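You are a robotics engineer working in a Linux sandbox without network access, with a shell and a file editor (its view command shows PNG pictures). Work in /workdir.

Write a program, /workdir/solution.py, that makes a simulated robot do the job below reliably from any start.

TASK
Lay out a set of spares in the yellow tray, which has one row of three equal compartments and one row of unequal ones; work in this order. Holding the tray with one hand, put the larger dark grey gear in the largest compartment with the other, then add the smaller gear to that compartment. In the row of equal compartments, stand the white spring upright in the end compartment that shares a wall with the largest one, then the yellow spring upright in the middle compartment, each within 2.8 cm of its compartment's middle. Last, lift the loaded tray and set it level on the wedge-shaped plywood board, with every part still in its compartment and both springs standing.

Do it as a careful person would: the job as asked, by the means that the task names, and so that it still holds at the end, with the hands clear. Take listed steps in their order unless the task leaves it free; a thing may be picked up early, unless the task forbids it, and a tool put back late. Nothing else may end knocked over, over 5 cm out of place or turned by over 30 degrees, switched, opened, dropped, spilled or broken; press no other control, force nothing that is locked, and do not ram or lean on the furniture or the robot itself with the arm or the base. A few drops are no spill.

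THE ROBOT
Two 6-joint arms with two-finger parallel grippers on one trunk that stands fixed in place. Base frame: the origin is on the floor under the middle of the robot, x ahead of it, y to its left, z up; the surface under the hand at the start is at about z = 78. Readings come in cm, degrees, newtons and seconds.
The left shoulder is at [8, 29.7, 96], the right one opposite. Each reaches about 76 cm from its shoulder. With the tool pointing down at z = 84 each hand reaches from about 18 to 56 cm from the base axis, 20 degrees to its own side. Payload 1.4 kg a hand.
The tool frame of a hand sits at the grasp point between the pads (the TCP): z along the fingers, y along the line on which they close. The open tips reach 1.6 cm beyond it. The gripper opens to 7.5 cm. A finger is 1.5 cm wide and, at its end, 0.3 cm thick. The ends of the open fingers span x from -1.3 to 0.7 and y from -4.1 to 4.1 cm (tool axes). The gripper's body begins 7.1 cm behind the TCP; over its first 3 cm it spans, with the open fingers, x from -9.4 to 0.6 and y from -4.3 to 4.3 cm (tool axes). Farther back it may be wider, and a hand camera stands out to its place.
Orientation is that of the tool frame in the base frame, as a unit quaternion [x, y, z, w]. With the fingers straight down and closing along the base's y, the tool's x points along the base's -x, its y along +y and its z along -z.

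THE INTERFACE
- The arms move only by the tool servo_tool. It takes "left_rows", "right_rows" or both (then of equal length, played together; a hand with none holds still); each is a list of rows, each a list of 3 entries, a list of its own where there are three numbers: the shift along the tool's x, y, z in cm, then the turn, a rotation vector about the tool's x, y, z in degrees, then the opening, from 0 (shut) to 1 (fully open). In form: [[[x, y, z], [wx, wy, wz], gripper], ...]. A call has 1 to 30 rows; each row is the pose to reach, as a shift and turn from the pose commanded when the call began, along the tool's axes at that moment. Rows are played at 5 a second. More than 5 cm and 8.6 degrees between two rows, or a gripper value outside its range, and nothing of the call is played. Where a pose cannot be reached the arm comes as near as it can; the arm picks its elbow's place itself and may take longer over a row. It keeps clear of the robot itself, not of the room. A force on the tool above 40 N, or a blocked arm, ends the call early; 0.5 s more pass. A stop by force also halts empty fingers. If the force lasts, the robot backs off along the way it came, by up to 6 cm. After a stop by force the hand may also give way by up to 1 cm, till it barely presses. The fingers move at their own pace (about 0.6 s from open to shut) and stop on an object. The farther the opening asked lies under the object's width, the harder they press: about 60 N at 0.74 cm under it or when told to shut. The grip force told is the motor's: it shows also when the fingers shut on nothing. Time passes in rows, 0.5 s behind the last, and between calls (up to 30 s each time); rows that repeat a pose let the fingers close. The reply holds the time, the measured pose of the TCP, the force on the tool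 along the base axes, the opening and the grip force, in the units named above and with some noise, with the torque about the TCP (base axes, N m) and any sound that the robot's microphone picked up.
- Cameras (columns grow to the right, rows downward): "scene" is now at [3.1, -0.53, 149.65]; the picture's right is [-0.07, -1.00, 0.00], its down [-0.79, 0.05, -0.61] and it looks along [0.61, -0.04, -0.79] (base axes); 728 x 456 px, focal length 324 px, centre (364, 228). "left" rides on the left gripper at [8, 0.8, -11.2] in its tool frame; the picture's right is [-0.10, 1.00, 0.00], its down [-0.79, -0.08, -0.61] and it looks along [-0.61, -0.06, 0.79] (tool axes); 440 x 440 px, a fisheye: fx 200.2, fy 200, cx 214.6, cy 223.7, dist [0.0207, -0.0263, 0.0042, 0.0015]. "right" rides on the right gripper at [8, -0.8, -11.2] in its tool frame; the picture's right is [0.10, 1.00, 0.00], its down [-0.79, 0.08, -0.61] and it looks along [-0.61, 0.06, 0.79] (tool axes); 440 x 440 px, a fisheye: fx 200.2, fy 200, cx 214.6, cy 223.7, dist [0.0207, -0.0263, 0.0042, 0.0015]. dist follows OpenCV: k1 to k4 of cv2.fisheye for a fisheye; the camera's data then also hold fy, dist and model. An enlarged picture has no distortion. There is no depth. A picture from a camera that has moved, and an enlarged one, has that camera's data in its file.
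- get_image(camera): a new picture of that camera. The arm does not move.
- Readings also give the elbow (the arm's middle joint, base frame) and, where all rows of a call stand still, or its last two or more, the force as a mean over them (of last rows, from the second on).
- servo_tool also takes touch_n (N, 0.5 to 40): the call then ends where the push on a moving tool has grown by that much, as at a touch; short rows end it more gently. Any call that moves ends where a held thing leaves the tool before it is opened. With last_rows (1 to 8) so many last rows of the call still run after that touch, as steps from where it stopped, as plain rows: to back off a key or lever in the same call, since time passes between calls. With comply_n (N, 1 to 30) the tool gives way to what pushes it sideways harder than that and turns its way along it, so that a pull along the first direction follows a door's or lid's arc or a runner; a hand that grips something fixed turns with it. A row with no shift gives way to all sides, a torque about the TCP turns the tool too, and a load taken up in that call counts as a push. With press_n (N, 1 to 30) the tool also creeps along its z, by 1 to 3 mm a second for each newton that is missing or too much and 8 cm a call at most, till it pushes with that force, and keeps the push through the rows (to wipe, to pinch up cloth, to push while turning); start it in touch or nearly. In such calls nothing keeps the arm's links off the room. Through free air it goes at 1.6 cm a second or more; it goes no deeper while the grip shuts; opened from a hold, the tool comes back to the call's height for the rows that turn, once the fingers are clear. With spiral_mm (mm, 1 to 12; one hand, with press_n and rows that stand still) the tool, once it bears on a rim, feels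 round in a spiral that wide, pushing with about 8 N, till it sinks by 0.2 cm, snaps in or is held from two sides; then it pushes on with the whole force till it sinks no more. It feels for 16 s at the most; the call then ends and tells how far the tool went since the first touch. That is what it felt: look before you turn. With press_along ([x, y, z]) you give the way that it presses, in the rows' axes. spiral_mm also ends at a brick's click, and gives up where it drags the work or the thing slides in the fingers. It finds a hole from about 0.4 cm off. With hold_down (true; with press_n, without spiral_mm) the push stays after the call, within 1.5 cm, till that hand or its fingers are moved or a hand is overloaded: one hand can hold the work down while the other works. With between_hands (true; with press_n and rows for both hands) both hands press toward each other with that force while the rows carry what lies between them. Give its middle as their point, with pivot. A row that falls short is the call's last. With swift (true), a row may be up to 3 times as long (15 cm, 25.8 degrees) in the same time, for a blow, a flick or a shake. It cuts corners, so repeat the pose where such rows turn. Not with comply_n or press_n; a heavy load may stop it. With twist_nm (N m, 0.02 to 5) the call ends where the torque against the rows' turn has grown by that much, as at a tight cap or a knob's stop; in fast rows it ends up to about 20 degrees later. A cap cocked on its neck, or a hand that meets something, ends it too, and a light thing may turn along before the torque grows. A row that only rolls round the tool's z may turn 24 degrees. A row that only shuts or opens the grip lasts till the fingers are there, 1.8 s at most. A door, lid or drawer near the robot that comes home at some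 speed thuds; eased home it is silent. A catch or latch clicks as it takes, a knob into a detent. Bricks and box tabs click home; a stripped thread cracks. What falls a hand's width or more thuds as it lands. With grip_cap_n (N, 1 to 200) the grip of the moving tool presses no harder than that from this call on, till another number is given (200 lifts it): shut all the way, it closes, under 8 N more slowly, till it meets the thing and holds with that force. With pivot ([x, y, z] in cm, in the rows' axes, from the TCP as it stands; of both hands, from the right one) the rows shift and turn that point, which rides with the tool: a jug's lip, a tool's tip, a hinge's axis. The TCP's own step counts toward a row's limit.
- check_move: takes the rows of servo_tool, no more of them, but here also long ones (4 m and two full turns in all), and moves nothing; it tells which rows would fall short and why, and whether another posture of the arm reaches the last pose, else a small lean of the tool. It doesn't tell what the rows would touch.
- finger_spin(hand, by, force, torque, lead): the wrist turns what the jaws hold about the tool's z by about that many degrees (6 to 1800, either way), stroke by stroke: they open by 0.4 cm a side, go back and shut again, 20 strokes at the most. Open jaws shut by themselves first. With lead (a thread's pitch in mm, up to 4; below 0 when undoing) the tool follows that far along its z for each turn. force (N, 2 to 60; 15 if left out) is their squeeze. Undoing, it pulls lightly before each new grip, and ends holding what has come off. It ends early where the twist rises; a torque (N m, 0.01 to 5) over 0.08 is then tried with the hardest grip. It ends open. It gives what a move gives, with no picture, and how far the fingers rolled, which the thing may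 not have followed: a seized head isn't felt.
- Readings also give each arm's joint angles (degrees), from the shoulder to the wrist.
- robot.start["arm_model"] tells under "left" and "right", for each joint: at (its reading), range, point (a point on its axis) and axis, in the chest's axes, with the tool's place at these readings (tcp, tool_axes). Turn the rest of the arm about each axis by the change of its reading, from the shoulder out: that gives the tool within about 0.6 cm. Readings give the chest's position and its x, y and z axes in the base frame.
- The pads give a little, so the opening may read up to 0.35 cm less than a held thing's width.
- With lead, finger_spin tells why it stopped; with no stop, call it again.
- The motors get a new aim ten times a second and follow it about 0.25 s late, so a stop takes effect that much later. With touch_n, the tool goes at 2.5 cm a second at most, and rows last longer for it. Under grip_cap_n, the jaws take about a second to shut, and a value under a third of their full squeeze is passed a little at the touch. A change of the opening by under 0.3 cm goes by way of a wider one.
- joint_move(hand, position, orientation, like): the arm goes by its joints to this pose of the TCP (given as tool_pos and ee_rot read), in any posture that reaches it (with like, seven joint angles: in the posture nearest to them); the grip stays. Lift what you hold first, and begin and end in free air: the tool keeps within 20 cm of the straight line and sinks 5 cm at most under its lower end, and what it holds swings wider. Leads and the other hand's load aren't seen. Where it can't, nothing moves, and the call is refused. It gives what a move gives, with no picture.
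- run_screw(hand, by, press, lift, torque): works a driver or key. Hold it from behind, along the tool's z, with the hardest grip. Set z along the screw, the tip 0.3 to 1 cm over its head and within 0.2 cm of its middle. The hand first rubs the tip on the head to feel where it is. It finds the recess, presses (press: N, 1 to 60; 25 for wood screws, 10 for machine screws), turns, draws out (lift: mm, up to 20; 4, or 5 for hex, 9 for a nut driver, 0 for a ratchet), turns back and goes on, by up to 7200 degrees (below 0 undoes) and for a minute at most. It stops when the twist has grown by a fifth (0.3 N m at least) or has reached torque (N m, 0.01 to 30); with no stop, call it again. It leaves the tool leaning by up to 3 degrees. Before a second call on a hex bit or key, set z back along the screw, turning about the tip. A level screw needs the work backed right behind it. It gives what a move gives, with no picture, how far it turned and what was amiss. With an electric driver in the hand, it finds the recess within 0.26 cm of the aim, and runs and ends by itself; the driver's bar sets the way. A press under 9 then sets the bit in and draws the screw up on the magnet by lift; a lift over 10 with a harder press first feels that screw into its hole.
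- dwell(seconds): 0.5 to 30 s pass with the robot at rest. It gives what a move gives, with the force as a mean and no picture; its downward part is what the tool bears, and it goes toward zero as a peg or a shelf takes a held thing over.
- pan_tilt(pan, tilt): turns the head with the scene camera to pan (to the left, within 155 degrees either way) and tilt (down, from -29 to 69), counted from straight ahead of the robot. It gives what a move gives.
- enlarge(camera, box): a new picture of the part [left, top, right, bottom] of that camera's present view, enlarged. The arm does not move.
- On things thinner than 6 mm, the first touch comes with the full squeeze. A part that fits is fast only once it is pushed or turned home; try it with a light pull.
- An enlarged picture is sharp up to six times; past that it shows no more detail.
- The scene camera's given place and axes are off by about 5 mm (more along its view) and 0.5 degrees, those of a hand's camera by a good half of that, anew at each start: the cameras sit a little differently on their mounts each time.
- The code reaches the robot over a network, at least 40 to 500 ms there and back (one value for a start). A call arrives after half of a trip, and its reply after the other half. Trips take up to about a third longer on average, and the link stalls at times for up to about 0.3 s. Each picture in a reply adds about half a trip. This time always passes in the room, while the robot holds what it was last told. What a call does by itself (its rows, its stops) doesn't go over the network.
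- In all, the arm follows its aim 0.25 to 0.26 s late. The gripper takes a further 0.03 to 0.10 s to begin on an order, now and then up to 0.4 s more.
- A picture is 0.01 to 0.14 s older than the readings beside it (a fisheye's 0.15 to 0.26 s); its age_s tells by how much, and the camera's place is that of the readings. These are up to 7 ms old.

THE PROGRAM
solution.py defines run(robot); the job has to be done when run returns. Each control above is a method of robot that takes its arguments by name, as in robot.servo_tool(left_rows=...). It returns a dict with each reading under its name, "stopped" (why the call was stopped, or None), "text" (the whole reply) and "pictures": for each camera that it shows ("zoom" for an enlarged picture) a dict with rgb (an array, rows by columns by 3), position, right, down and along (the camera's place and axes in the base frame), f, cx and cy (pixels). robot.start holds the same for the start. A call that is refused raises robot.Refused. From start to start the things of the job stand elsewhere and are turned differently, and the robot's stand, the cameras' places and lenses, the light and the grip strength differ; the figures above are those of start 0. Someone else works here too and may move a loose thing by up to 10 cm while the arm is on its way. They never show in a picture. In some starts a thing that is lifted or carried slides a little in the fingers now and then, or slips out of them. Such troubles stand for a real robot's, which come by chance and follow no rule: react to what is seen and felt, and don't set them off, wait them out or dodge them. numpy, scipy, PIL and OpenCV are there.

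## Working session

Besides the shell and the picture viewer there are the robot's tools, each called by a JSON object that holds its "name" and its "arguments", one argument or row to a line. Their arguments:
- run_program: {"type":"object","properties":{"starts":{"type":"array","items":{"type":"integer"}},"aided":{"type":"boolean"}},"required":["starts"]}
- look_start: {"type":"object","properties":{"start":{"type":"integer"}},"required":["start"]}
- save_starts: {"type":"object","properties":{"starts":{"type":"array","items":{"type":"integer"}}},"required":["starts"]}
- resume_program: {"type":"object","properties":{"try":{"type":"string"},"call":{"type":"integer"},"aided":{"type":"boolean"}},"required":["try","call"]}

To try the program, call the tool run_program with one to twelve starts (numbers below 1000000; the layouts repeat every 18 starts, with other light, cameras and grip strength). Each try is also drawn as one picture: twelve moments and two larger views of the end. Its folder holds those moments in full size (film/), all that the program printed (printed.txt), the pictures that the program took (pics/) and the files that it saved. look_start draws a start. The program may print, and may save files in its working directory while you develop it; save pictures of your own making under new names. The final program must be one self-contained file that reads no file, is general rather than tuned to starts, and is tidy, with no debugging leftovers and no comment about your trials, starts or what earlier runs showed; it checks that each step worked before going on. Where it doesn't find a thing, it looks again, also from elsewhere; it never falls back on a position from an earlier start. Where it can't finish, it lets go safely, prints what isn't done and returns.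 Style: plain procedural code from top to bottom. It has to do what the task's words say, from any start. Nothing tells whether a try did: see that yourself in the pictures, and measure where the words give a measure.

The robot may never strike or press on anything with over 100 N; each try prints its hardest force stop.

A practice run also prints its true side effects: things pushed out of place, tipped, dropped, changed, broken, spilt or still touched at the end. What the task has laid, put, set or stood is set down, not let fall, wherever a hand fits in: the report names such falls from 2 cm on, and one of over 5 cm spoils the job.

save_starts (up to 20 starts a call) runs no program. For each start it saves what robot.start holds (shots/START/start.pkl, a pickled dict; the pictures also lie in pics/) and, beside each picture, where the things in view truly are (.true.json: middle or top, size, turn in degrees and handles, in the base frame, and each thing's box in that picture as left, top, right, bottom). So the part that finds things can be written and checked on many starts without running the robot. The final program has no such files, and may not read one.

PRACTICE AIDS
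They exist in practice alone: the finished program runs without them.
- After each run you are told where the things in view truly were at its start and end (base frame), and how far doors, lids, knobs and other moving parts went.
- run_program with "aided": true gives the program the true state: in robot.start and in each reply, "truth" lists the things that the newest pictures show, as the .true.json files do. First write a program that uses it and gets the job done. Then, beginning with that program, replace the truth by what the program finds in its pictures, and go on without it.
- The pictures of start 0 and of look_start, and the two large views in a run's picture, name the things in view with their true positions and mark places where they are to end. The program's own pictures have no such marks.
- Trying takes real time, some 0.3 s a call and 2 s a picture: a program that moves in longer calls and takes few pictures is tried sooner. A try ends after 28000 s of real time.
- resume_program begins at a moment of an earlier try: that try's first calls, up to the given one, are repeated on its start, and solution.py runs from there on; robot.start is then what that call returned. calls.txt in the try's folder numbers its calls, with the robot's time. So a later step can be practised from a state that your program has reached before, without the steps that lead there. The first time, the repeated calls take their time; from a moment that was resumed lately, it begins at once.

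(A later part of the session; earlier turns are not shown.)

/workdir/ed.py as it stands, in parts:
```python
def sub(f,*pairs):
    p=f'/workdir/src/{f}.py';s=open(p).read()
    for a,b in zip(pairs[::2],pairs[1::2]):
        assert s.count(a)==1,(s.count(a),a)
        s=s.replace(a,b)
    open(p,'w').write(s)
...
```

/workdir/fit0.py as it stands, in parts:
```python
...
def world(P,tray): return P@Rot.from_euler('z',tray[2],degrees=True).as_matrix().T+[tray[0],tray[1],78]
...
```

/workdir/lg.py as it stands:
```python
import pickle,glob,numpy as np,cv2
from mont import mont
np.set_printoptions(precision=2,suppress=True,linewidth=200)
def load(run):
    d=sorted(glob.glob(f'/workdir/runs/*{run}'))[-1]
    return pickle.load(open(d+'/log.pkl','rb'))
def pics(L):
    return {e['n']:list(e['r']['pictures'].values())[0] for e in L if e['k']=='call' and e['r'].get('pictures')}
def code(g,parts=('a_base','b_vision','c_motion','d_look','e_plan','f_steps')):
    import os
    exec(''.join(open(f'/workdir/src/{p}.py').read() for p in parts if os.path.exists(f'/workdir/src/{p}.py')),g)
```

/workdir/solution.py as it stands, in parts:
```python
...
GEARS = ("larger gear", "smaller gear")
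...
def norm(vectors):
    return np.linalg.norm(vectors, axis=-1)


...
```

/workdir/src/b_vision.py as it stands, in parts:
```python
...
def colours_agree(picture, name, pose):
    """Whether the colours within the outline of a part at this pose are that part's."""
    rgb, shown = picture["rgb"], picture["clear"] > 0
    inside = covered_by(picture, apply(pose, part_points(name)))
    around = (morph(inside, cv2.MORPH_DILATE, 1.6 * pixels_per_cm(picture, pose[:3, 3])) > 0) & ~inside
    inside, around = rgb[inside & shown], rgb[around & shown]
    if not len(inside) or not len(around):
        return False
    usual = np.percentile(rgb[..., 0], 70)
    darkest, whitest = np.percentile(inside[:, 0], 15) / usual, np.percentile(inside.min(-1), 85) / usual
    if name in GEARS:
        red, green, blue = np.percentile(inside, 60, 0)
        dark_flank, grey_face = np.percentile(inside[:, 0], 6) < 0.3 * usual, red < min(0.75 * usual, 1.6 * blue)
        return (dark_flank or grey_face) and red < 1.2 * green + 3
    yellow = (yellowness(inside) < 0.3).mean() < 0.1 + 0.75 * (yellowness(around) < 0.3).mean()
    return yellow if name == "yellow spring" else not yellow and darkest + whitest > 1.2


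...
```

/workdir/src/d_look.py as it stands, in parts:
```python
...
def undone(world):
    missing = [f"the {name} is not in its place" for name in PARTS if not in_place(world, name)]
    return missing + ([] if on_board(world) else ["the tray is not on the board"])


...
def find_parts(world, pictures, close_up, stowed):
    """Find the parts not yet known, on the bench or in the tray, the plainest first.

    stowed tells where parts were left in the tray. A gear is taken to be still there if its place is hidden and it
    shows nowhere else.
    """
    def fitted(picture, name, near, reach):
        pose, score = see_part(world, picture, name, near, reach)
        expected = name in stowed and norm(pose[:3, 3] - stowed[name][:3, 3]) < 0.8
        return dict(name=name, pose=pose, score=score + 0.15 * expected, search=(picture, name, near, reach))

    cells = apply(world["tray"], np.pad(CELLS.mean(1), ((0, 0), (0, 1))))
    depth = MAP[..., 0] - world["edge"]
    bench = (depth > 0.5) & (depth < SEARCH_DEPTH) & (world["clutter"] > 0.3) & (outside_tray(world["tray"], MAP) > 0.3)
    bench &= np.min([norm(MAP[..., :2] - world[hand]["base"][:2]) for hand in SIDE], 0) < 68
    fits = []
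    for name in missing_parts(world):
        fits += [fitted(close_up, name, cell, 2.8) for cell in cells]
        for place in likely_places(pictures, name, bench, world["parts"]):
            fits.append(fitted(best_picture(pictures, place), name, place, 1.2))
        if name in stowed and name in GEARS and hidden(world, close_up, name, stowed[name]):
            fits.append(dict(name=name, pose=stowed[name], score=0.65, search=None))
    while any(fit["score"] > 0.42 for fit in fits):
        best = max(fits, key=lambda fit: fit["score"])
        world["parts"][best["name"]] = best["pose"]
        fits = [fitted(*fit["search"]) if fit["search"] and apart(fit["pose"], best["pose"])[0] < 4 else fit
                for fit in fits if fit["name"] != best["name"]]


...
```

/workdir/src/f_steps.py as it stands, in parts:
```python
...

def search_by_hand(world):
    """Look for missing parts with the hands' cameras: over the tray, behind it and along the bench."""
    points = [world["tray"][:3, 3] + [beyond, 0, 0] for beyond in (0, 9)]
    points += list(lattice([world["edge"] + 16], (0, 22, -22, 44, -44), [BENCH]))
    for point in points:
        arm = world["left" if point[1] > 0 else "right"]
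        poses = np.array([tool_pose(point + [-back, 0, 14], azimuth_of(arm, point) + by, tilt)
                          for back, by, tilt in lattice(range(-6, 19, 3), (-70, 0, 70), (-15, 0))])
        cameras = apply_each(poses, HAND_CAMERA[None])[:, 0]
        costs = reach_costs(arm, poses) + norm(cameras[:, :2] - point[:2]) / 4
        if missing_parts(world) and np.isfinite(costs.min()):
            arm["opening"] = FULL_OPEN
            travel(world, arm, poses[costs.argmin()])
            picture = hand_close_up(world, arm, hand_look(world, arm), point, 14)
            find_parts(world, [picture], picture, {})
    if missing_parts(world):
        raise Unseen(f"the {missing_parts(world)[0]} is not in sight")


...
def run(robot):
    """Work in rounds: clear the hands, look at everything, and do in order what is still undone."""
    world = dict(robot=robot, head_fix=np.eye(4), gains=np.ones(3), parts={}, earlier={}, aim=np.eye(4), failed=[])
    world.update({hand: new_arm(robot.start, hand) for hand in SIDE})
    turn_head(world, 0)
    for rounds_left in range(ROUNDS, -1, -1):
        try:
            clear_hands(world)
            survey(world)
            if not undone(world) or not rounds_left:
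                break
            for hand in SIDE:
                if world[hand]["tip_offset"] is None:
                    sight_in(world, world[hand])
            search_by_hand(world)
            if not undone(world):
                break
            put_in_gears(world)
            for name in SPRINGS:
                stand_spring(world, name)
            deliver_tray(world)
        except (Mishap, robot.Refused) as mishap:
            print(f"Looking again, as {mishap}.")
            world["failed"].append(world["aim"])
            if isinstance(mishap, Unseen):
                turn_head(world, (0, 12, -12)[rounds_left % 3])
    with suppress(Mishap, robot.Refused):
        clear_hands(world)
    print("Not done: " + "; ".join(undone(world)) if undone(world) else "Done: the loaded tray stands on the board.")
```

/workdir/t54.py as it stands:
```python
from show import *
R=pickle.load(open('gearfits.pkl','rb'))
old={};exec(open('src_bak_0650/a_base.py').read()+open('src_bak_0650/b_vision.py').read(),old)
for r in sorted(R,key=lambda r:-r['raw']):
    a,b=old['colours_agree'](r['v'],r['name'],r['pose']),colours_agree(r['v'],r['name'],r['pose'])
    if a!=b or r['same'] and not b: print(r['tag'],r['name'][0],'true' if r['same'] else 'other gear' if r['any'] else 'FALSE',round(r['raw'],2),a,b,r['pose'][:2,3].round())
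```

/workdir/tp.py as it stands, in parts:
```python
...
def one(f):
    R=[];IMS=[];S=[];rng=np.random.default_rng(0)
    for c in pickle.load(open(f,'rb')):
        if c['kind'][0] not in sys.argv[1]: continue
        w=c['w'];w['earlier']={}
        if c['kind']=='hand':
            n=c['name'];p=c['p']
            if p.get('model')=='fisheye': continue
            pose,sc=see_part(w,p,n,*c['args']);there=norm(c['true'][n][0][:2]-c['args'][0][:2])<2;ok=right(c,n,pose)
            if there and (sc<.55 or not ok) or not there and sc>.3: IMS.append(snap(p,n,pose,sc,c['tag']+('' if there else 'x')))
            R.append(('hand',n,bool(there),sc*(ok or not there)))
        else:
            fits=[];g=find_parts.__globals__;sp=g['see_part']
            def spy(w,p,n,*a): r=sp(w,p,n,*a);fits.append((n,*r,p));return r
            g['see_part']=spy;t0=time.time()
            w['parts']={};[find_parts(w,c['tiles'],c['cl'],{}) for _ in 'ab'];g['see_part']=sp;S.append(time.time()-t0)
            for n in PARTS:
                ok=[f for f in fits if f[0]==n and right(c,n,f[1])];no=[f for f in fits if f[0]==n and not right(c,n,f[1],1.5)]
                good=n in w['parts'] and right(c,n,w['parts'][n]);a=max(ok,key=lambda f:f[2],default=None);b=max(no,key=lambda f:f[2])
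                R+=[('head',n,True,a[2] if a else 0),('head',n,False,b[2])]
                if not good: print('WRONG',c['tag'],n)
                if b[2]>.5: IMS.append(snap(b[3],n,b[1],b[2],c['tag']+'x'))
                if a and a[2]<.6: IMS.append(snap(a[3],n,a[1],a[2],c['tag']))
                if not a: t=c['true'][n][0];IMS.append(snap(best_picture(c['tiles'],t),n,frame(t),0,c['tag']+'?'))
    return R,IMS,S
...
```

```bash
cd /workdir && cat > t55.py <<'E'
from ed import *
sub('b_vision','''        dark_flank, grey_face = np.percentile(inside[:, 0], 6) < 0.3 * usual, red < min(0.75 * usual, 1.6 * blue)
''','''        dark_flank = np.percentile(inside[:, 0], 6) < 0.3 * usual
        grey_face = 0.72 * blue < red < min(1.6 * blue, 0.75 * usual)
''')
sub('d_look','''    shows nowhere else.
    """
    def fitted''','''    shows nowhere else. After the same mishap twice, faint fits are not trusted.
    """
    def fitted''',
'''    while any(fit["score"] > 0.42 for fit in fits):''','''    while any(fit["score"] > (0.58 if world["wary"] else 0.42) for fit in fits):''')
sub('f_steps','''    world = dict(robot=robot, head_fix=np.eye(4), gains=np.ones(3), parts={}, earlier={}, aim=np.eye(4), failed=[])
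''','''    world = dict(robot=robot, head_fix=np.eye(4), gains=np.ones(3), parts={}, earlier={},
                 aim=np.eye(4), failed=[], mishap="", wary=False)
''','''            search_by_hand(world)
            if not undone(world):
''','''            search_by_hand(world)
            world["wary"] = False
            if not undone(world):
''','''            world["failed"].append(world["aim"])
''','''            world["failed"].append(world["aim"])
            world.update(mishap=str(mishap), wary=str(mishap) == world["mishap"] and not isinstance(mishap, Unseen))
''')
E
python3 t55.py; python3 t54.py; sed -i "s/w\['earlier'\]={}/w['earlier']={};w['wary']=False/" tp.py; cat build.sh; cat src/z_fault.py
```

```text
36/39:167 l true 0.92 False True [50.  5.]
36/39:181 l true 0.68 False True [50.  5.]
16/21:249 l FALSE 0.35 False True [ 73. -41.]
36/39:181 s other gear 0.34 False True [49.  5.]
17/26:6 l FALSE 0.34 False True [ 66. -44.]
23/40:6 l FALSE 0.33 False True [ 72. -45.]
13/14:202 l FALSE 0.33 False True [ 71. -50.]
16/21:6 l FALSE 0.33 False True [ 73. -40.]
16/22:199 l FALSE 0.32 False True [ 71. -45.]
17/27:237 l FALSE 0.31 False True [49.  9.]
36/39:193 s FALSE 0.3 False True [48.  5.]
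#!/bin/sh
cd /workdir; cat src/a_base.py src/b_vision.py src/c_motion.py src/d_look.py src/e_plan.py src/f_steps.py > solution.py
[ "$1" = final ] || cat src/z_debug.py >> solution.py
[ "$1" = fault ] && cat src/z_fault.py >> solution.py
python3 -c "import ast;ast.parse(open('solution.py').read())"
python3 lint.py

# ---- fault injection (practice only)
_F = {}
_travel, _run2 = travel, run
def travel(world, arm, end, speed=14.0):
    n = arm["holds"]
    if n in _F and outside_tray(world["tray"], end[:3, 3]) < 0:
        share, lean = _F.pop(n)
        path = way_to(world, arm, end); path = path[:max(2, int(3 + share * 17))].copy()
        path[-1] = path[-1] @ frame([0, 0, 0], turn(lean))
        follow(world, arm, path, speed); set_fingers(world, arm, arm["width"] + 0.8); set_fingers(world, arm, 0, 20)
        world["earlier"][n] = hand_pose(arm) @ arm["in_hand"]; arm["holds"] = None
        raise Mishap(f"the {n} was dropped on purpose at {share:.1f}")
    return _travel(world, arm, end, speed)
def run(robot):
    rng = np.random.default_rng(int(robot.start["pictures"]["scene"]["rgb"].sum()))
    for n in [GEARS[rng.integers(2)], *SPRINGS]:
        _F[n] = (rng.uniform(0.7, 0.95) if n in GEARS else rng.uniform(0, 1)), np.r_[rng.normal(0, 12, 2), 0]
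    _run2(robot)
```

```bash
cd /workdir && python3 mk.py 036_start39 && ./build.sh && time python3 tp.py sh 0[13][67] 2>&1 | tail -20
```

```text
hand larger gear true 0 0 0 0 0 0 0 0 | false 65 54 54 48 17 16 16 7
hand smaller gear true 0 0 0 0 0 29 41 49 | false
hand white spring true 0 0 0 0 0 0 0 0 | false 1 1 0 0 0 0 0 0
hand yellow spring true 0 0 48 56 58 64 68 69 | false
head larger gear true 53 56 56 61 63 70 70 71 | false 79 79 79 79 79 79 78 78
head smaller gear true 55 64 67 68 71 71 71 72 | false 62 59 59 57 57 57 57 57
head white spring true 57 64 65 66 70 71 73 73 | false 77 71 70 70 52 48 46 38
head yellow spring true 64 65 65 66 69 71 72 73 | false 28 28 26 24 23 19 19 18
cpu 9.1 16.0
100 pictures
real	4m37.511s
user	8m41.028s
sys	0m7.240s
```

{"name": "run_program", "arguments": {
  "starts": [39,26,42,43,44,45,46,47],
  "aided": true
}}

```text
start 39: the program ran to its end; ended at 390 s after 232 calls; force stops 0; side effects: none; picture: runs/037_start39/film.png
truly, at the start (base frame, cm): pinion gear middle [49.8, -26.7, 78.7], turned -73.0 degrees; parts tray middle [53.7, -9.1, 79.5], turned -117.0 degrees; parts tray large compartment top [49.1, -11.1, 78.2], turned -117.0 degrees; pinion gear middle [59.8, 11.5, 78.7], turned 72.0 degrees; shock spring middle [56.8, 20.8, 80.2], turned 149.0 degrees; parts tray top [53.7, -9.1, 78.4], turned -117.0 degrees; shock spring middle [52.8, 13.3, 80.2], turned 124.0 degrees; plywood offcut middle [55.9, -45.8, 78.4], turned 155.0 degrees; insulating tape middle [51.0, 30.6, 78.9], turned -90.0 degrees
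truly, at the end (base frame, cm): pinion gear middle [58.9, -40.9, 79.9], turned -105.0 degrees; parts tray middle [55.2, -45.5, 80.3], turned 80.0 degrees; parts tray large compartment top [59.0, -42.2, 79.0], turned 80.0 degrees; pinion gear middle [58.4, -44.7, 79.9], turned -17.0 degrees; shock spring middle [52.5, -40.3, 81.4], turned 72.0 degrees; parts tray top [55.2, -45.5, 79.2], turned 80.0 degrees; shock spring middle [51.7, -45.1, 81.4], turned 19.0 degrees; plywood offcut middle [55.9, -45.8, 78.4], turned 155.0 degrees; marker pen middle [47.0, -83.0, 78.9], turned -70.0 degrees
truly, parts that move: rear left body pad turns from -12 (shut) to 12 (open) degrees: -0 at the start, -0 to -0 on the way, -0 at the end; rear left wheel hub turns from 0 (shut) to 360 (open) degrees: 0 at the start, 0 to 0 on the way, 0 at the end; front left steering knuckle turns from -18 (shut) to 18 (open) degrees: 0 at the start, 0 to 0 on the way, 0 at the end; motor fan rotor turns from 0 (shut) to 360 (open) degrees: 0 at the start, 0 to 0 on the way, 0 at the end; front left wheel hub turns from 0 (shut) to 360 (open) degrees: -0 at the start, -0 to -0 on the way, -0 at the end; front left body pad turns from -12 (shut) to 12 (open) degrees: -0 at the start, -0 to -0 on the way, -0 at the end
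Done: the loaded tray stands on the board.

start 26: the program ran to its end; ended at 323 s after 188 calls; force stops 0; side effects: none; picture: runs/037_start26/film.png
truly, at the start (base frame, cm): pinion gear middle [37.4, -0.7, 78.7], turned 151.0 degrees; parts tray middle [51.2, 10.2, 79.5], turned -153.0 degrees; parts tray large compartment top [46.3, 11.2, 78.2], turned -153.0 degrees; pinion gear middle [44.8, 27.1, 78.7], turned 115.0 degrees; shock spring middle [45.4, 31.5, 80.2], turned 16.0 degrees; parts tray top [51.2, 10.2, 78.4], turned -153.0 degrees; shock spring middle [39.4, 41.8, 80.2], turned -63.0 degrees; plywood offcut middle [43.3, -20.2, 78.4], turned -135.0 degrees; insulating tape middle [46.0, 47.2, 78.9], turned -90.0 degrees
truly, at the end (base frame, cm): pinion gear middle [41.8, -13.8, 79.9], turned 158.0 degrees; parts tray middle [43.0, -20.4, 80.3], turned 130.0 degrees; parts tray large compartment top [42.9, -15.3, 79.0], turned 130.0 degrees; pinion gear middle [44.2, -17.2, 79.9], turned 34.0 degrees; shock spring middle [37.0, -18.4, 81.4], turned -22.0 degrees; parts tray top [43.0, -20.4, 79.2], turned 130.0 degrees; shock spring middle [40.7, -22.6, 81.4], turned -118.0 degrees; plywood offcut middle [43.3, -20.2, 78.4], turned -135.0 degrees; insulating tape middle [46.0, 47.2, 78.9], turned -90.0 degrees; marker pen middle [42.0, -88.0, 78.9], turned -70.0 degrees
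truly, parts that move: front left steering knuckle turns from -18 (shut) to 18 (open) degrees: 0 at the start, 0 to 0 on the way, 0 at the end; motor fan rotor turns from 0 (shut) to 360 (open) degrees: 0 at the start, 0 to 0 on the way, 0 at the end; rear left wheel hub turns from 0 (shut) to 360 (open) degrees: 0 at the start, 0 to 0 on the way, 0 at the end; front left body pad turns from -12 (shut) to 12 (open) degrees: -0 at the start, -0 to -0 on the way, -0 at the end; front left wheel hub turns from 0 (shut) to 360 (open) degrees: -0 at the start, -0 to -0 on the way, -0 at the end; rear left body pad turns from -12 (shut) to 12 (open) degrees: -0 at the start, -0 to -0 on the way, -0 at the end; left battery strap turns from 0 (shut) to 100 (open) degrees: -0 at the start, -0 to -0 on the way, -0 at the end
Done: the loaded tray stands on the board.

start 42: the program ran to its end; ended at 375 s after 211 calls; force stops 0; side effects: none; picture: runs/037_start42/film.png
truly, at the start (base frame, cm): pinion gear middle [37.8, 6.1, 78.7], turned -97.0 degrees; parts tray middle [45.3, 26.1, 79.5], turned 28.0 degrees; parts tray large compartment top [50.3, 25.1, 78.2], turned 28.0 degrees; pinion gear middle [38.2, 53.6, 78.7], turned 40.0 degrees; shock spring middle [55.6, 44.8, 80.2], turned 2.0 degrees; parts tray top [45.3, 26.1, 78.4], turned 28.0 degrees; plywood offcut middle [50.3, -13.4, 78.4], turned -154.0 degrees; hex driver middle [75.3, -37.0, 79.2], turned -2.0 degrees; hex driver middle [75.0, -40.2, 79.2], turned 1.0 degrees; hex driver middle [74.7, -43.4, 79.2], turned 4.0 degrees; insulating tape middle [46.0, 57.9, 78.9], turned -90.0 degrees; wheel wrench middle [71.0, -51.0, 79.3], turned -6.0 degrees; rear left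 wheel middle [77.2, -12.6, 88.0], turned -90.0 degrees; rear left tyre warmer middle [77.2, -12.6, 87.9], turned -90.0 degrees
truly, at the end (base frame, cm): pinion gear middle [49.9, -7.7, 79.9], turned -125.0 degrees; parts tray middle [49.8, -14.0, 80.3], turned 121.0 degrees; parts tray large compartment top [50.6, -9.0, 79.0], turned 121.0 degrees; pinion gear middle [52.4, -10.7, 79.9], turned -39.0 degrees; shock spring middle [44.5, -11.1, 81.4], turned -42.0 degrees; parts tray top [49.8, -14.0, 79.2], turned 121.0 degrees; shock spring middle [47.4, -15.8, 81.4], turned 95.0 degrees; plywood offcut middle [50.3, -13.4, 78.4], turned -154.0 degrees; insulating tape middle [46.0, 57.9, 78.9], turned -90.0 degrees; marker pen middle [42.0, -83.0, 78.9], turned -70.0 degrees
truly, parts that move: front left steering knuckle turns from -18 (shut) to 18 (open) degrees: 0 at the start, 0 to 0 on the way, 0 at the end; motor fan rotor turns from 0 (shut) to 360 (open) degrees: 0 at the start, 0 to 0 on the way, 0 at the end; front left body pad turns from -12 (shut) to 12 (open) degrees: -0 at the start, -0 to -0 on the way, -0 at the end; front left wheel hub turns from 0 (shut) to 360 (open) degrees: -0 at the start, -0 to -0 on the way, -0 at the end; left battery strap turns from 0 (shut) to 100 (open) degrees: -0 at the start, -0 to -0 on the way, -0 at the end; rear left wheel hub turns from 0 (shut) to 360 (open) degrees: 0 at the start, 0 to 0 on the way, 0 at the end; rear left body pad turns from -12 (shut) to 12 (open) degrees: -0 at the start, -0 to -0 on the way, -0 at the end
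Done: the loaded tray stands on the board.

start 43: the program ran to its end; ended at 427 s after 243 calls; force stops 0; side effects: none; picture: runs/037_start43/film.png
truly, at the start (base frame, cm): pinion gear middle [46.6, -2.3, 78.7], turned -65.0 degrees; parts tray middle [57.5, 0.9, 79.5], turned -80.0 degrees; parts tray large compartment top [55.0, -3.5, 78.2], turned -80.0 degrees; pinion gear middle [52.6, 23.3, 78.7], turned -171.0 degrees; shock spring middle [52.5, 34.5, 80.2], turned 178.0 degrees; parts tray top [57.5, 0.9, 78.4], turned -80.0 degrees; shock spring middle [49.7, 18.1, 80.2], turned -29.0 degrees; plywood offcut middle [42.7, -29.9, 78.4], turned -137.0 degrees; insulating tape middle [46.0, 42.3, 78.9], turned -90.0 degrees
truly, at the end (base frame, cm): pinion gear middle [38.3, -24.2, 79.9], turned -28.0 degrees; parts tray middle [42.1, -29.9, 80.3], turned 151.0 degrees; parts tray large compartment top [40.3, -25.2, 79.0], turned 151.0 degrees; pinion gear middle [42.3, -26.6, 79.9], turned -178.0 degrees; shock spring middle [35.8, -30.0, 81.4], turned 129.0 degrees; parts tray top [42.1, -29.9, 79.2], turned 151.0 degrees; shock spring middle [40.5, -32.7, 81.4], turned -101.0 degrees; plywood offcut middle [42.7, -29.9, 78.4], turned -137.0 degrees; insulating tape middle [46.0, 42.3, 78.9], turned -90.0 degrees; marker pen middle [42.0, -88.0, 78.9], turned -70.0 degrees
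truly, parts that move: front left steering knuckle turns from -18 (shut) to 18 (open) degrees: 0 at the start, 0 to 0 on the way, 0 at the end; motor fan rotor turns from 0 (shut) to 360 (open) degrees: 0 at the start, 0 to 0 on the way, 0 at the end; front left wheel hub turns from 0 (shut) to 360 (open) degrees: -0 at the start, -0 to -0 on the way, -0 at the end; rear left wheel hub turns from 0 (shut) to 360 (open) degrees: 0 at the start, 0 to 0 on the way, 0 at the end; left battery strap turns from 0 (shut) to 100 (open) degrees: -0 at the start, -0 to -0 on the way, -0 at the end; rear left body pad turns from -12 (shut) to 12 (open) degrees: -0 at the start, -0 to -0 on the way, -0 at the end
Looking again, as the larger gear has slipped out.
Done: the loaded tray stands on the board.

start 44: the program ran to its end; ended at 318 s after 200 calls; force stops 0; side effects: none; picture: runs/037_start44/film.png
truly, at the start (base frame, cm): pinion gear middle [37.4, -0.7, 78.7], turned 151.0 degrees; parts tray middle [51.2, 10.2, 79.5], turned -153.0 degrees; parts tray large compartment top [46.3, 11.3, 78.2], turned -153.0 degrees; pinion gear middle [44.8, 27.1, 78.7], turned 115.0 degrees; shock spring middle [45.4, 31.5, 80.2], turned 16.0 degrees; parts tray top [51.2, 10.2, 78.4], turned -153.0 degrees; shock spring middle [39.4, 41.8, 80.2], turned -63.0 degrees; plywood offcut middle [43.3, -20.1, 78.4], turned -135.0 degrees; insulating tape middle [46.0, 47.2, 78.9], turned -90.0 degrees
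truly, at the end (base frame, cm): pinion gear middle [41.6, -14.3, 79.9], turned 159.0 degrees; parts tray middle [42.9, -20.6, 80.3], turned 131.0 degrees; parts tray large compartment top [42.8, -15.6, 79.0], turned 131.0 degrees; pinion gear middle [44.3, -17.6, 79.9], turned 34.0 degrees; shock spring middle [37.1, -18.8, 81.4], turned -35.0 degrees; parts tray top [42.9, -20.6, 79.2], turned 131.0 degrees; shock spring middle [40.5, -22.8, 81.4], turned -95.0 degrees; plywood offcut middle [43.3, -20.1, 78.4], turned -135.0 degrees; insulating tape middle [46.0, 47.2, 78.9], turned -90.0 degrees; marker pen middle [42.0, -88.0, 78.9], turned -70.0 degrees
truly, parts that move: rear left body pad turns from -12 (shut) to 12 (open) degrees: -0 at the start, -0 to -0 on the way, -0 at the end; front left steering knuckle turns from -18 (shut) to 18 (open) degrees: 0 at the start, 0 to 0 on the way, 0 at the end; motor fan rotor turns from 0 (shut) to 360 (open) degrees: 0 at the start, 0 to 0 on the way, 0 at the end; rear left wheel hub turns from 0 (shut) to 360 (open) degrees: 0 at the start, 0 to 0 on the way, 0 at the end; front left wheel hub turns from 0 (shut) to 360 (open) degrees: -0 at the start, -0 to -0 on the way, -0 at the end; front left body pad turns from -12 (shut) to 12 (open) degrees: -0 at the start, -0 to -0 on the way, -0 at the end; left battery strap turns from 0 (shut) to 100 (open) degrees: -0 at the start, -0 to -0 on the way, -0 at the end
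Done: the loaded tray stands on the board.

start 45: the program ran to its end; ended at 349 s after 199 calls; force stops 0; side effects: none; picture: runs/037_start45/film.png
truly, at the start (base frame, cm): pinion gear middle [63.2, -12.6, 78.7], turned 128.0 degrees; parts tray middle [57.3, 7.1, 79.5], turned 154.0 degrees; parts tray large compartment top [55.2, 11.7, 78.2], turned 154.0 degrees; pinion gear middle [57.8, 22.7, 78.7], turned 109.0 degrees; shock spring middle [53.8, 32.3, 80.2], turned 122.0 degrees; parts tray top [57.3, 7.1, 78.4], turned 154.0 degrees; shock spring middle [43.7, 10.6, 80.2], turned -140.0 degrees; plywood offcut middle [55.5, -27.7, 78.4], turned 119.0 degrees; insulating tape middle [56.0, 39.4, 78.9], turned -90.0 degrees
truly, at the end (base frame, cm): pinion gear middle [60.6, -23.7, 79.9], turned 39.0 degrees; parts tray middle [55.2, -27.3, 80.3], turned 61.0 degrees; parts tray large compartment top [59.9, -25.4, 79.0], turned 61.0 degrees; pinion gear middle [58.5, -27.2, 79.9], turned -3.0 degrees; shock spring middle [54.8, -21.4, 81.4], turned -3.0 degrees; parts tray top [55.2, -27.3, 79.2], turned 61.0 degrees; shock spring middle [52.4, -25.5, 81.4], turned 87.0 degrees; plywood offcut middle [55.5, -27.7, 78.4], turned 119.0 degrees
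truly, parts that move: rear left body pad turns from -12 (shut) to 12 (open) degrees: -0 at the start, -0 to -0 on the way, -0 at the end; front left wheel hub turns from 0 (shut) to 360 (open) degrees: -0 at the start, -0 to -0 on the way, -0 at the end; front left steering knuckle turns from -18 (shut) to 18 (open) degrees: 0 at the start, 0 to 0 on the way, 0 at the end; motor fan rotor turns from 0 (shut) to 360 (open) degrees: 0 at the start, 0 to 0 on the way, 0 at the end; left battery strap turns from 0 (shut) to 100 (open) degrees: -0 at the start, -0 to -0 on the way, -0 at the end; rear left wheel hub turns from 0 (shut) to 360 (open) degrees: 0 at the start, 0 to 0 on the way, 0 at the end
Looking again, as the tray is not where it should be.
Done: the loaded tray stands on the board.

start 46: the program ran to its end; ended at 363 s after 207 calls; force stops 0; side effects: none; picture: runs/037_start46/film.png
truly, at the start (base frame, cm): pinion gear middle [34.6, 0.8, 78.7], turned -52.0 degrees; parts tray middle [49.5, 8.8, 79.5], turned 70.0 degrees; parts tray large compartment top [53.9, 11.3, 78.2], turned 70.0 degrees; pinion gear middle [56.0, 52.2, 78.7], turned -161.0 degrees; shock spring middle [44.3, 33.4, 80.2], turned 63.0 degrees; parts tray top [49.5, 8.8, 78.4], turned 70.0 degrees; shock spring middle [38.2, 33.5, 80.2], turned -30.0 degrees; plywood offcut middle [50.4, -12.9, 78.4], turned -70.0 degrees; insulating tape middle [46.0, 57.8, 78.9], turned -90.0 degrees
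truly, at the end (base frame, cm): pinion gear middle [55.4, -12.9, 79.9], turned -64.0 degrees; parts tray middle [50.5, -13.2, 80.3], turned 61.0 degrees; parts tray large compartment top [55.2, -11.3, 79.0], turned 61.0 degrees; pinion gear middle [54.5, -9.6, 79.9], turned 155.0 degrees; shock spring middle [50.0, -7.2, 81.4], turned -33.0 degrees; parts tray top [50.5, -13.2, 79.2], turned 61.0 degrees; shock spring middle [47.6, -11.9, 81.4], turned -142.0 degrees; plywood offcut middle [50.4, -12.9, 78.4], turned -70.0 degrees; insulating tape middle [46.0, 57.8, 78.9], turned -90.0 degrees; marker pen middle [42.0, -83.0, 78.9], turned -70.0 degrees
truly, parts that move: motor fan rotor turns from 0 (shut) to 360 (open) degrees: 0 at the start, 0 to 0 on the way, 0 at the end; front left steering knuckle turns from -18 (shut) to 18 (open) degrees: 0 at the start, 0 to 0 on the way, 0 at the end; rear left body pad turns from -12 (shut) to 12 (open) degrees: -0 at the start, -0 to -0 on the way, -0 at the end; left battery strap turns from 0 (shut) to 100 (open) degrees: -0 at the start, -0 to -0 on the way, -0 at the end; front left wheel hub turns from 0 (shut) to 360 (open) degrees: -0 at the start, -0 to -0 on the way, -0 at the end; front left body pad turns from -12 (shut) to 12 (open) degrees: -0 at the start, -0 to -0 on the way, -0 at the end; rear left wheel hub turns from 0 (shut) to 360 (open) degrees: 0 at the start, 0 to 0 on the way, 0 at the end
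Looking again, as the larger gear is not where it should be.
Done: the loaded tray stands on the board.

start 47: the program ran to its end; ended at 517 s after 253 calls; force stops 0; side effects: none; picture: runs/037_start47/film.png
truly, at the start (base frame, cm): pinion gear middle [39.7, -4.1, 78.7], turned -92.0 degrees; parts tray middle [59.0, 5.0, 79.5], turned -46.0 degrees; parts tray large compartment top [59.4, 0.0, 78.2], turned -46.0 degrees; pinion gear middle [57.9, 20.7, 78.7], turned -25.0 degrees; shock spring middle [54.7, 32.4, 80.2], turned 20.0 degrees; parts tray top [59.0, 5.0, 78.4], turned -46.0 degrees; shock spring middle [53.1, 28.2, 80.2], turned -140.0 degrees; plywood offcut middle [49.6, -28.0, 78.4], turned -119.0 degrees; insulating tape middle [51.0, 42.4, 78.9], turned -90.0 degrees
truly, at the end (base frame, cm): pinion gear middle [47.4, -22.5, 79.9], turned 19.0 degrees; parts tray middle [49.4, -28.5, 80.3], turned 150.0 degrees; parts tray large compartment top [47.6, -23.8, 79.0], turned 150.0 degrees; pinion gear middle [49.2, -25.6, 79.9], turned -82.0 degrees; shock spring middle [43.4, -28.8, 81.4], turned 5.0 degrees; parts tray top [49.4, -28.5, 79.2], turned 150.0 degrees; shock spring middle [48.0, -31.3, 81.4], turned -135.0 degrees; plywood offcut middle [49.6, -28.0, 78.4], turned -119.0 degrees
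truly, parts that move: rear left body pad turns from -12 (shut) to 12 (open) degrees: -0 at the start, -0 to -0 on the way, -0 at the end; front left wheel hub turns from 0 (shut) to 360 (open) degrees: -0 at the start, -0 to -0 on the way, -0 at the end; front left steering knuckle turns from -18 (shut) to 18 (open) degrees: 0 at the start, 0 to 0 on the way, 0 at the end; motor fan rotor turns from 0 (shut) to 360 (open) degrees: 0 at the start, 0 to 0 on the way, 0 at the end; front left body pad turns from -12 (shut) to 12 (open) degrees: -0 at the start, -0 to -0 on the way, -0 at the end; left battery strap turns from 0 (shut) to 100 (open) degrees: -0 at the start, -0 to -0 on the way, -0 at the end; rear left wheel hub turns from 0 (shut) to 360 (open) degrees: 0 at the start, 0 to 0 on the way, 0 at the end
Looking again, as the tray is not where it should be.
Done: the loaded tray stands on the board.
```

View /workdir/v/a.png

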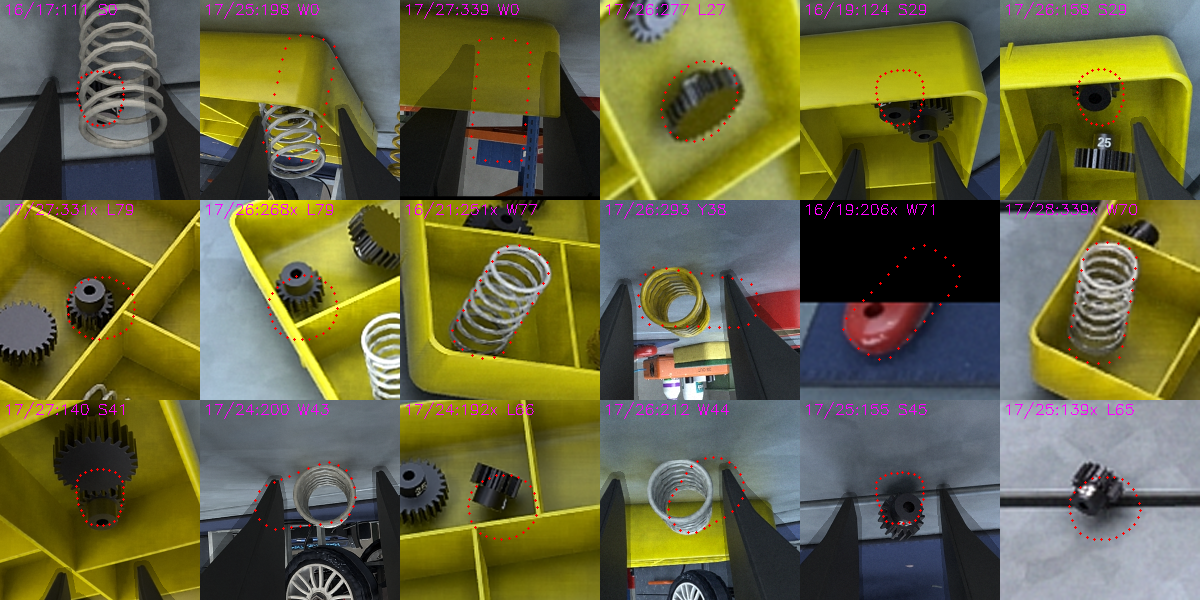

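```bash
cd /workdir; python3 rep.py 037; python3 t44.py 037 | head -4
```

```text
26 | Tl@23 81 69 w0.10 74 74 74 74 74 74 74 84 Hr@49 101 90 w0.21 75 Ll@61 98 noreg 89 w2.52 > 78 85 Sl@83 98 96 w1.78 > 91 58 Wl@106 94 90 w2.20 > 83 100 Yl@128 99 67 w2.27 > 97 75 Tr@151 90 83 w0.24 70 71 70 68 71 70 67 56 81 |
   => L(5.8,-3.3) S(1.7,-3.0) a(5.4,3.3) b(-0.2,3.2) T(0.4,-0.1,z2.3,t0)
39 | Tr@23 77 53 w0.11 59 57 64 67 65 65 57 78 Lr@47 75 83 w2.54 > 95 Hr@71 94 64 w0.23 52 Ll@78 70 73 71 73 w2.56 > 72 97 Sl@105 81 91 w1.78 > 83 90 Wl@128 93 78 w2.27 > 92 100 Yl@156 100 100 100 100 w2.29 > 96 80 Tr@182 91 noreg noreg 69 w0.11 noreg noreg 67 noreg noreg 72 80 81 81 81 81 76 78 72 82 |
   => L(5.2,-2.8) S(1.3,-3.0) a(4.7,3.6) b(-0.2,3.5) T(0.8,0.0,z2.3,t0)
42 | Tl@24 92 86 w0.12 89 84 82 83 89 89 89 92 Ll@51 93 91 w2.58 > 70 Hr@68 90 87 w0.23 76 Ll@80 72 74 w2.55 > 70 98 Sl@103 95 74 w1.77 > 83 85 Wl@129 92 78 w2.26 > 78 100 Yl@153 100 100 w2.29 > 96 74 Tr@174 94 85 w0.23 72 73 73 73 74 73 72 68 84 |
   => L(5.3,-3.3) S(1.5,-3.9) a(5.2,3.0) b(-0.3,3.0) T(0.7,0.3,z2.3,t0)
43 | Tl@21 90 83 w0.11 89 88 88 88 78 81 67 71 87 Ll@51 97 60 97 55 97 49 w2.56 !74:the larger gear has slipped out') | Ll@83 97 53 w2.59 > 96 Hr@104 97 94 102 94 w0.22 77 Ll@120 96 85 w2.59 > 81 97 Sl@140 97 90 w1.76 > 94 86 Wl@163 97 90 w2.16 > 96 100 Yl@186 100 100 w2.02 > 79 81 Tr@203 73 66 w0.22 57 56 56 56 56 54 57 56 56 76 |
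   => L(6.1,-3.1) S(1.4,-3.0) a(5.5,3.1) b(0.0,3.2) T(0.4,-0.4,z2.3,t0)
44 | Tl@23 82 67 w0.13 73 75 75 78 78 80 77 85 Hr@50 104 95 w0.22 76 Ll@62 97 noreg noreg 90 w2.53 > 78 89 Sl@84 96 93 w1.76 > 89 75 Wl@107 93 88 w2.18 > 86 99 Yl@129 99 95 w2.27 > 76 75 Tr@152 105 97 101 99 103 97 w0.10 97 94 100 100 99 97 98 90 100 |
   => L(5.6,-3.2) S(1.3,-3.0) a(5.2,3.2) b(-0.1,3.3) T(0.6,0.1,z2.3,t0)
45 | Tl@21 0 58 90 !27:the tray is not where it should be') | Lr@35 96 96 w2.56 > 97 Hr@59 97 88 w0.22 72 Ll@68 81 82 w2.56 > 76 97 Sl@88 94 92 w1.76 > 92 84 Wl@111 94 89 w2.02 > 88 100 Yr@134 100 97 w2.02 > 71 70 Tr@160 88 87 97 83 w0.22 66 55 59 64 48 60 60 61 78 |
   => L(5.8,-3.0) S(1.7,-2.8) a(5.0,3.2) b(0.2,3.3) T(0.5,0.1,z2.3,t0)
46 | Ll@23 94 93 w2.55 > 67 Hr@43 103 98 w0.22 58 Ll@53 0 !57:the larger gear is not where it should be') | Hr@71 101 85 w0.22 58 Ll@79 84 84 w2.57 > 73 94 Sl@102 93 83 w1.77 > 74 69 Wl@128 96 94 w2.12 > 76 99 Yl@150 100 100 w2.25 > 83 72 Tr@169 103 90 w0.23 67 58 65 67 69 69 65 62 90 |
   => L(2.6,-4.1) S(5.1,-1.8) a(5.0,3.3) b(-0.3,3.2) T(0.3,-0.0,z2.3,t0)
47 | Tr@23 96 84 w0.12 88 64 80 80 80 81 69 92 Tl@49 0 !56:the tray is not where it should be') | Tl@64 103 98 w0.23 79 64 79 80 76 79 83 100 Ll@90 95 93 w2.60 > 78 Hr@109 84 87 91 80 w0.23 72 Ll@124 85 83 w2.58 > 83 90 Sl@144 95 93 w1.77 > 76 79 Wl@168 96 96 w2.02 > 84 98 Yl@190 100 100 w2.25 > 88 75 Tr@212 99 93 w0.12 93 94 94 94 94 94 87 84 70 81 |
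   => L(4.7,-4.2) S(1.6,-2.4) a(5.0,3.3) b(-0.2,3.1) T(0.5,0.1,z2.3,t0)
32
clearance at end [0.27 0.4  0.81 0.95 1.   1.32 1.37]
clearance at start [0.4  0.53 0.89 1.01 1.16 1.4  1.45]
z miss by readings [-0.85 -0.42 -0.03  0.07  0.13  0.35  0.45]
```

{"name": "resume_program", "arguments": {
  "try": "036_start39",
  "call": 177,
  "aided": true
}}

```text
start 39: the program ran to its end; ended at 572 s after 142 calls; force stops 0; side effects: none; picture: runs/038_start39/film.png
truly, at the start (base frame, cm): pinion gear middle [49.8, -26.7, 78.7], turned -73.0 degrees; parts tray middle [53.7, -9.1, 79.5], turned -117.0 degrees; parts tray large compartment top [49.1, -11.1, 78.2], turned -117.0 degrees; pinion gear middle [59.8, 11.5, 78.7], turned 72.0 degrees; shock spring middle [56.8, 20.8, 80.2], turned 149.0 degrees; parts tray top [53.7, -9.1, 78.4], turned -117.0 degrees; shock spring middle [52.8, 13.3, 80.2], turned 124.0 degrees; plywood offcut middle [55.9, -45.8, 78.4], turned 155.0 degrees; insulating tape middle [51.0, 30.6, 78.9], turned -90.0 degrees
truly, at the end (base frame, cm): pinion gear middle [60.6, -41.9, 79.9], turned 71.0 degrees; parts tray middle [55.3, -45.5, 80.3], turned 80.0 degrees; parts tray large compartment top [59.2, -42.2, 79.0], turned 80.0 degrees; pinion gear middle [57.7, -44.8, 79.9], turned -18.0 degrees; shock spring middle [52.9, -40.0, 81.4], turned 114.0 degrees; parts tray top [55.3, -45.5, 79.2], turned 80.0 degrees; shock spring middle [52.0, -45.1, 81.4], turned 78.0 degrees; plywood offcut middle [55.9, -45.8, 78.4], turned 155.0 degrees; marker pen middle [47.0, -83.0, 78.9], turned -70.0 degrees
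truly, parts that move: left battery strap turns from 0 (shut) to 100 (open) degrees: -0 at the start, -0 to -0 on the way, -0 at the end; motor fan rotor turns from 0 (shut) to 360 (open) degrees: 0 at the start, 0 to 0 on the way, 0 at the end; front left steering knuckle turns from -18 (shut) to 18 (open) degrees: 0 at the start, 0 to 0 on the way, 0 at the end; rear left wheel hub turns from 0 (shut) to 360 (open) degrees: 0 at the start, 0 to 0 on the way, 0 at the end; rear left body pad turns from -12 (shut) to 12 (open) degrees: -0 at the start, -0 to -0 on the way, -0 at the end; front left body pad turns from -12 (shut) to 12 (open) degrees: -0 at the start, -0 to -0 on the way, -0 at the end; front left wheel hub turns from 0 (shut) to 360 (open) degrees: -0 at the start, -0 to -0 on the way, -0 at the end
Done: the loaded tray stands on the board.
```

```bash
cd /workdir && ./build.sh && cat >> solution.py <<'E'

_ca = colours_agree
def colours_agree(picture, name, pose):
    if name == GEARS[0] and picture["pose"][2, 3] > 130 and norm(pose[:2, 3] - [49.3, 5]) < 2:
        return False
    return _ca(picture, name, pose)
E
python3 rep.py 038
```

```text
39 | Hr@23 94 83 w0.21 52 Sl@32 91 95 w1.74 > 69 54 Wl@60 92 76 w2.27 > 89 99 Yl@82 100 100 w2.29 > 78 77 Tr@101 85 81 w0.11 76 74 83 83 81 83 81 76 78 72 83 |
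   => L(4.5,-4.6,t180) S(1.1,-2.2) a(5.0,3.3) b(-0.2,3.3) T(0.7,-0.0,z2.3,t0)
```

{"name": "resume_program", "arguments": {
  "try": "036_start39",
  "call": 177,
  "aided": true
}}

```text
start 39: the program ran to its end; ended at 618 s after 158 calls; force stops 0; side effects: none; picture: runs/039_start39/film.png
truly, at the start (base frame, cm): pinion gear middle [49.8, -26.7, 78.7], turned -73.0 degrees; parts tray middle [53.7, -9.1, 79.5], turned -117.0 degrees; parts tray large compartment top [49.1, -11.1, 78.2], turned -117.0 degrees; pinion gear middle [59.8, 11.5, 78.7], turned 72.0 degrees; shock spring middle [56.8, 20.8, 80.2], turned 149.0 degrees; parts tray top [53.7, -9.1, 78.4], turned -117.0 degrees; shock spring middle [52.8, 13.3, 80.2], turned 124.0 degrees; plywood offcut middle [55.9, -45.8, 78.4], turned 155.0 degrees; insulating tape middle [51.0, 30.6, 78.9], turned -90.0 degrees
truly, at the end (base frame, cm): pinion gear middle [60.5, -41.9, 79.9], turned 73.0 degrees; parts tray middle [55.2, -45.6, 80.3], turned 80.0 degrees; parts tray large compartment top [59.0, -42.3, 79.0], turned 80.0 degrees; pinion gear middle [57.7, -44.6, 79.9], turned -33.0 degrees; shock spring middle [52.9, -39.9, 81.4], turned 85.0 degrees; parts tray top [55.2, -45.6, 79.2], turned 80.0 degrees; shock spring middle [52.0, -45.1, 81.4], turned 63.0 degrees; plywood offcut middle [55.9, -45.8, 78.4], turned 155.0 degrees; marker pen middle [47.0, -83.0, 78.9], turned -70.0 degrees
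truly, parts that move: rear left body pad turns from -12 (shut) to 12 (open) degrees: -0 at the start, -0 to -0 on the way, -0 at the end; front left steering knuckle turns from -18 (shut) to 18 (open) degrees: 0 at the start, 0 to 0 on the way, 0 at the end; motor fan rotor turns from 0 (shut) to 360 (open) degrees: 0 at the start, 0 to 0 on the way, 0 at the end; rear left wheel hub turns from 0 (shut) to 360 (open) degrees: 0 at the start, 0 to 0 on the way, 0 at the end; front left body pad turns from -12 (shut) to 12 (open) degrees: -0 at the start, -0 to -0 on the way, -0 at the end; front left wheel hub turns from 0 (shut) to 360 (open) degrees: -0 at the start, -0 to -0 on the way, -0 at the end
Looking again, as neither hand could take the larger gear.
Looking again, as neither hand could take the larger gear.
Done: the loaded tray stands on the board.
```

```bash
cd /workdir && ./build.sh final; wc -l solution.py; awk 'length>120' solution.py | wc -l; grep -n -i -E "pickle|truth|open\(|debug|start [0-9]|trial run|_LOG" solution.py; cat lint.py | head -20; cp solution.py solution_040.py.bak; cat chk024.py
```

```text
1899 solution.py
0
import ast,builtins,dis,sys,re
s=''.join(open(f'src/{p}.py').read() for p in ('a_base','b_vision','c_motion','d_look','e_plan','f_steps'))
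c=compile(s,'s','exec');g={};exec(c,g);used=set()
def walk(c):
    for i in dis.get_instructions(c):
        if i.opname in('LOAD_GLOBAL','LOAD_NAME'):
            used.add(i.argval)
            if i.argval not in g and not hasattr(builtins,i.argval): print('UNDEFINED',i.argval,'in',c.co_name)
    for k in c.co_consts:
        if hasattr(k,'co_code'): walk(k)
walk(c)
un=[k for k in g if k not in used and k not in('run','__builtins__','__doc__')]
if un: print('unused',un)
import inspect
for n in ast.walk(ast.parse(s)):
    if isinstance(n,ast.Call) and isinstance(n.func,ast.Name) and inspect.isfunction(g.get(n.func.id)) and not any(isinstance(a,ast.Starred) for a in n.args):
        try: inspect.signature(g[n.func.id]).bind(*n.args,**{k.arg:0 for k in n.keywords if k.arg})
        except TypeError as e: print('CALL',n.func.id,n.lineno,e)
import numpy as np, glob, cv2
# start: tray(x,y,z,yaw), gear1, gear2, spring1, spring2, board
D={60:((49.6,-13.2,80.3,130),(48.3,-6.6),(51.6,-9.8),(44.0,-11.4),(47.4,-15.4),(50.3,-13.4)),
61:((42.3,-29.8,80.3,151),(38.6,-24.3),(42.5,-26.4),(36.5,-30.3),(40.7,-32.7),(42.7,-29.9)),
62:((42.8,-20.6,80.3,130),(44.3,-16.5),(41.3,-13.9),(37.0,-18.8),(40.0,-22.5),(43.3,-20.2)),
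63:((55.1,-26.9,80.3,50),(61.1,-24.3),(58.1,-27.2),(55.8,-21.1),(52.7,-25.0),(55.5,-27.7)),
64:((50.4,-13.4,80.3,61),(55.1,-12.9),(54.1,-9.8),(50.3,-7.2),(47.6,-12.1),(50.4,-12.9)),
65:((49.2,-28.4,80.3,151),(45.5,-22.8),(49.5,-25.2),(43.1,-28.7),(47.9,-31.4),(49.6,-28.1)),
66:((45.6,-35.9,80.3,110),(46.5,-29.4),(48.2,-33.1),(40.8,-32.2),(42.6,-37.2),(46.3,-35.8)),
67:((55.5,-31.6,80.3,130),(54.1,-25.2),(56.1,-27.6),(49.8,-29.8),(53.0,-33.7),(55.0,-31.9)),
1004:((43.5,-32.5,80.3,132),(42.0,-26.1),(44.7,-29.3),(37.8,-30.9),(41.3,-34.7),(43.1,-33.2)),
2021:((57.2,-34.3,80.3,90),(60.3,-28.5),(60.3,-32.5),(54.1,-29.1),(54.0,-34.7),(58.0,-34.5)),
3040:((52.4,-33.6,80.3,110),(53.4,-27.4),(55.6,-31.1),(47.6,-29.8),(49.5,-35.0),(52.9,-33.4)),
4013:((47.0,-26.2,80.3,130),(45.6,-19.9),(48.4,-23.3),(41.3,-24.5),(44.6,-28.6),(46.6,-26.3))}
tiles=[]
for s,(T,g1,g2,s1,s2,B) in D.items():
    a=np.radians(T[3]);R=np.array([[np.cos(a),np.sin(a)],[-np.sin(a),np.cos(a)]])
    f=lambda p:R@(np.array(p)-T[:2])
    ins=lambda p:0.2<p[0]<7.8 and -6.2<p[1]<-0.1
    print(s,'gears in largest:',ins(f(g1)),ins(f(g2)),' spring off middle: %.1f %.1f'%(np.linalg.norm(f(s1)-(5.25,3.15)),np.linalg.norm(f(s2)-(0,3.15))),' tray off board middle %.1f'%np.linalg.norm(np.array(T[:2])-B))
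    im=cv2.imread(sorted(glob.glob(f'runs/024_start{s}/pics/*_zoom.png'))[-1])[:,110:620]
    im=cv2.resize(im,(382,342),interpolation=cv2.INTER_AREA);cv2.putText(im,str(s),(5,22),0,0.7,(0,0,255),2);tiles.append(im)
cv2.imwrite('v/ends024.png',np.vstack([np.hstack(tiles[i:i+4]) for i in (0,4,8)]))
```

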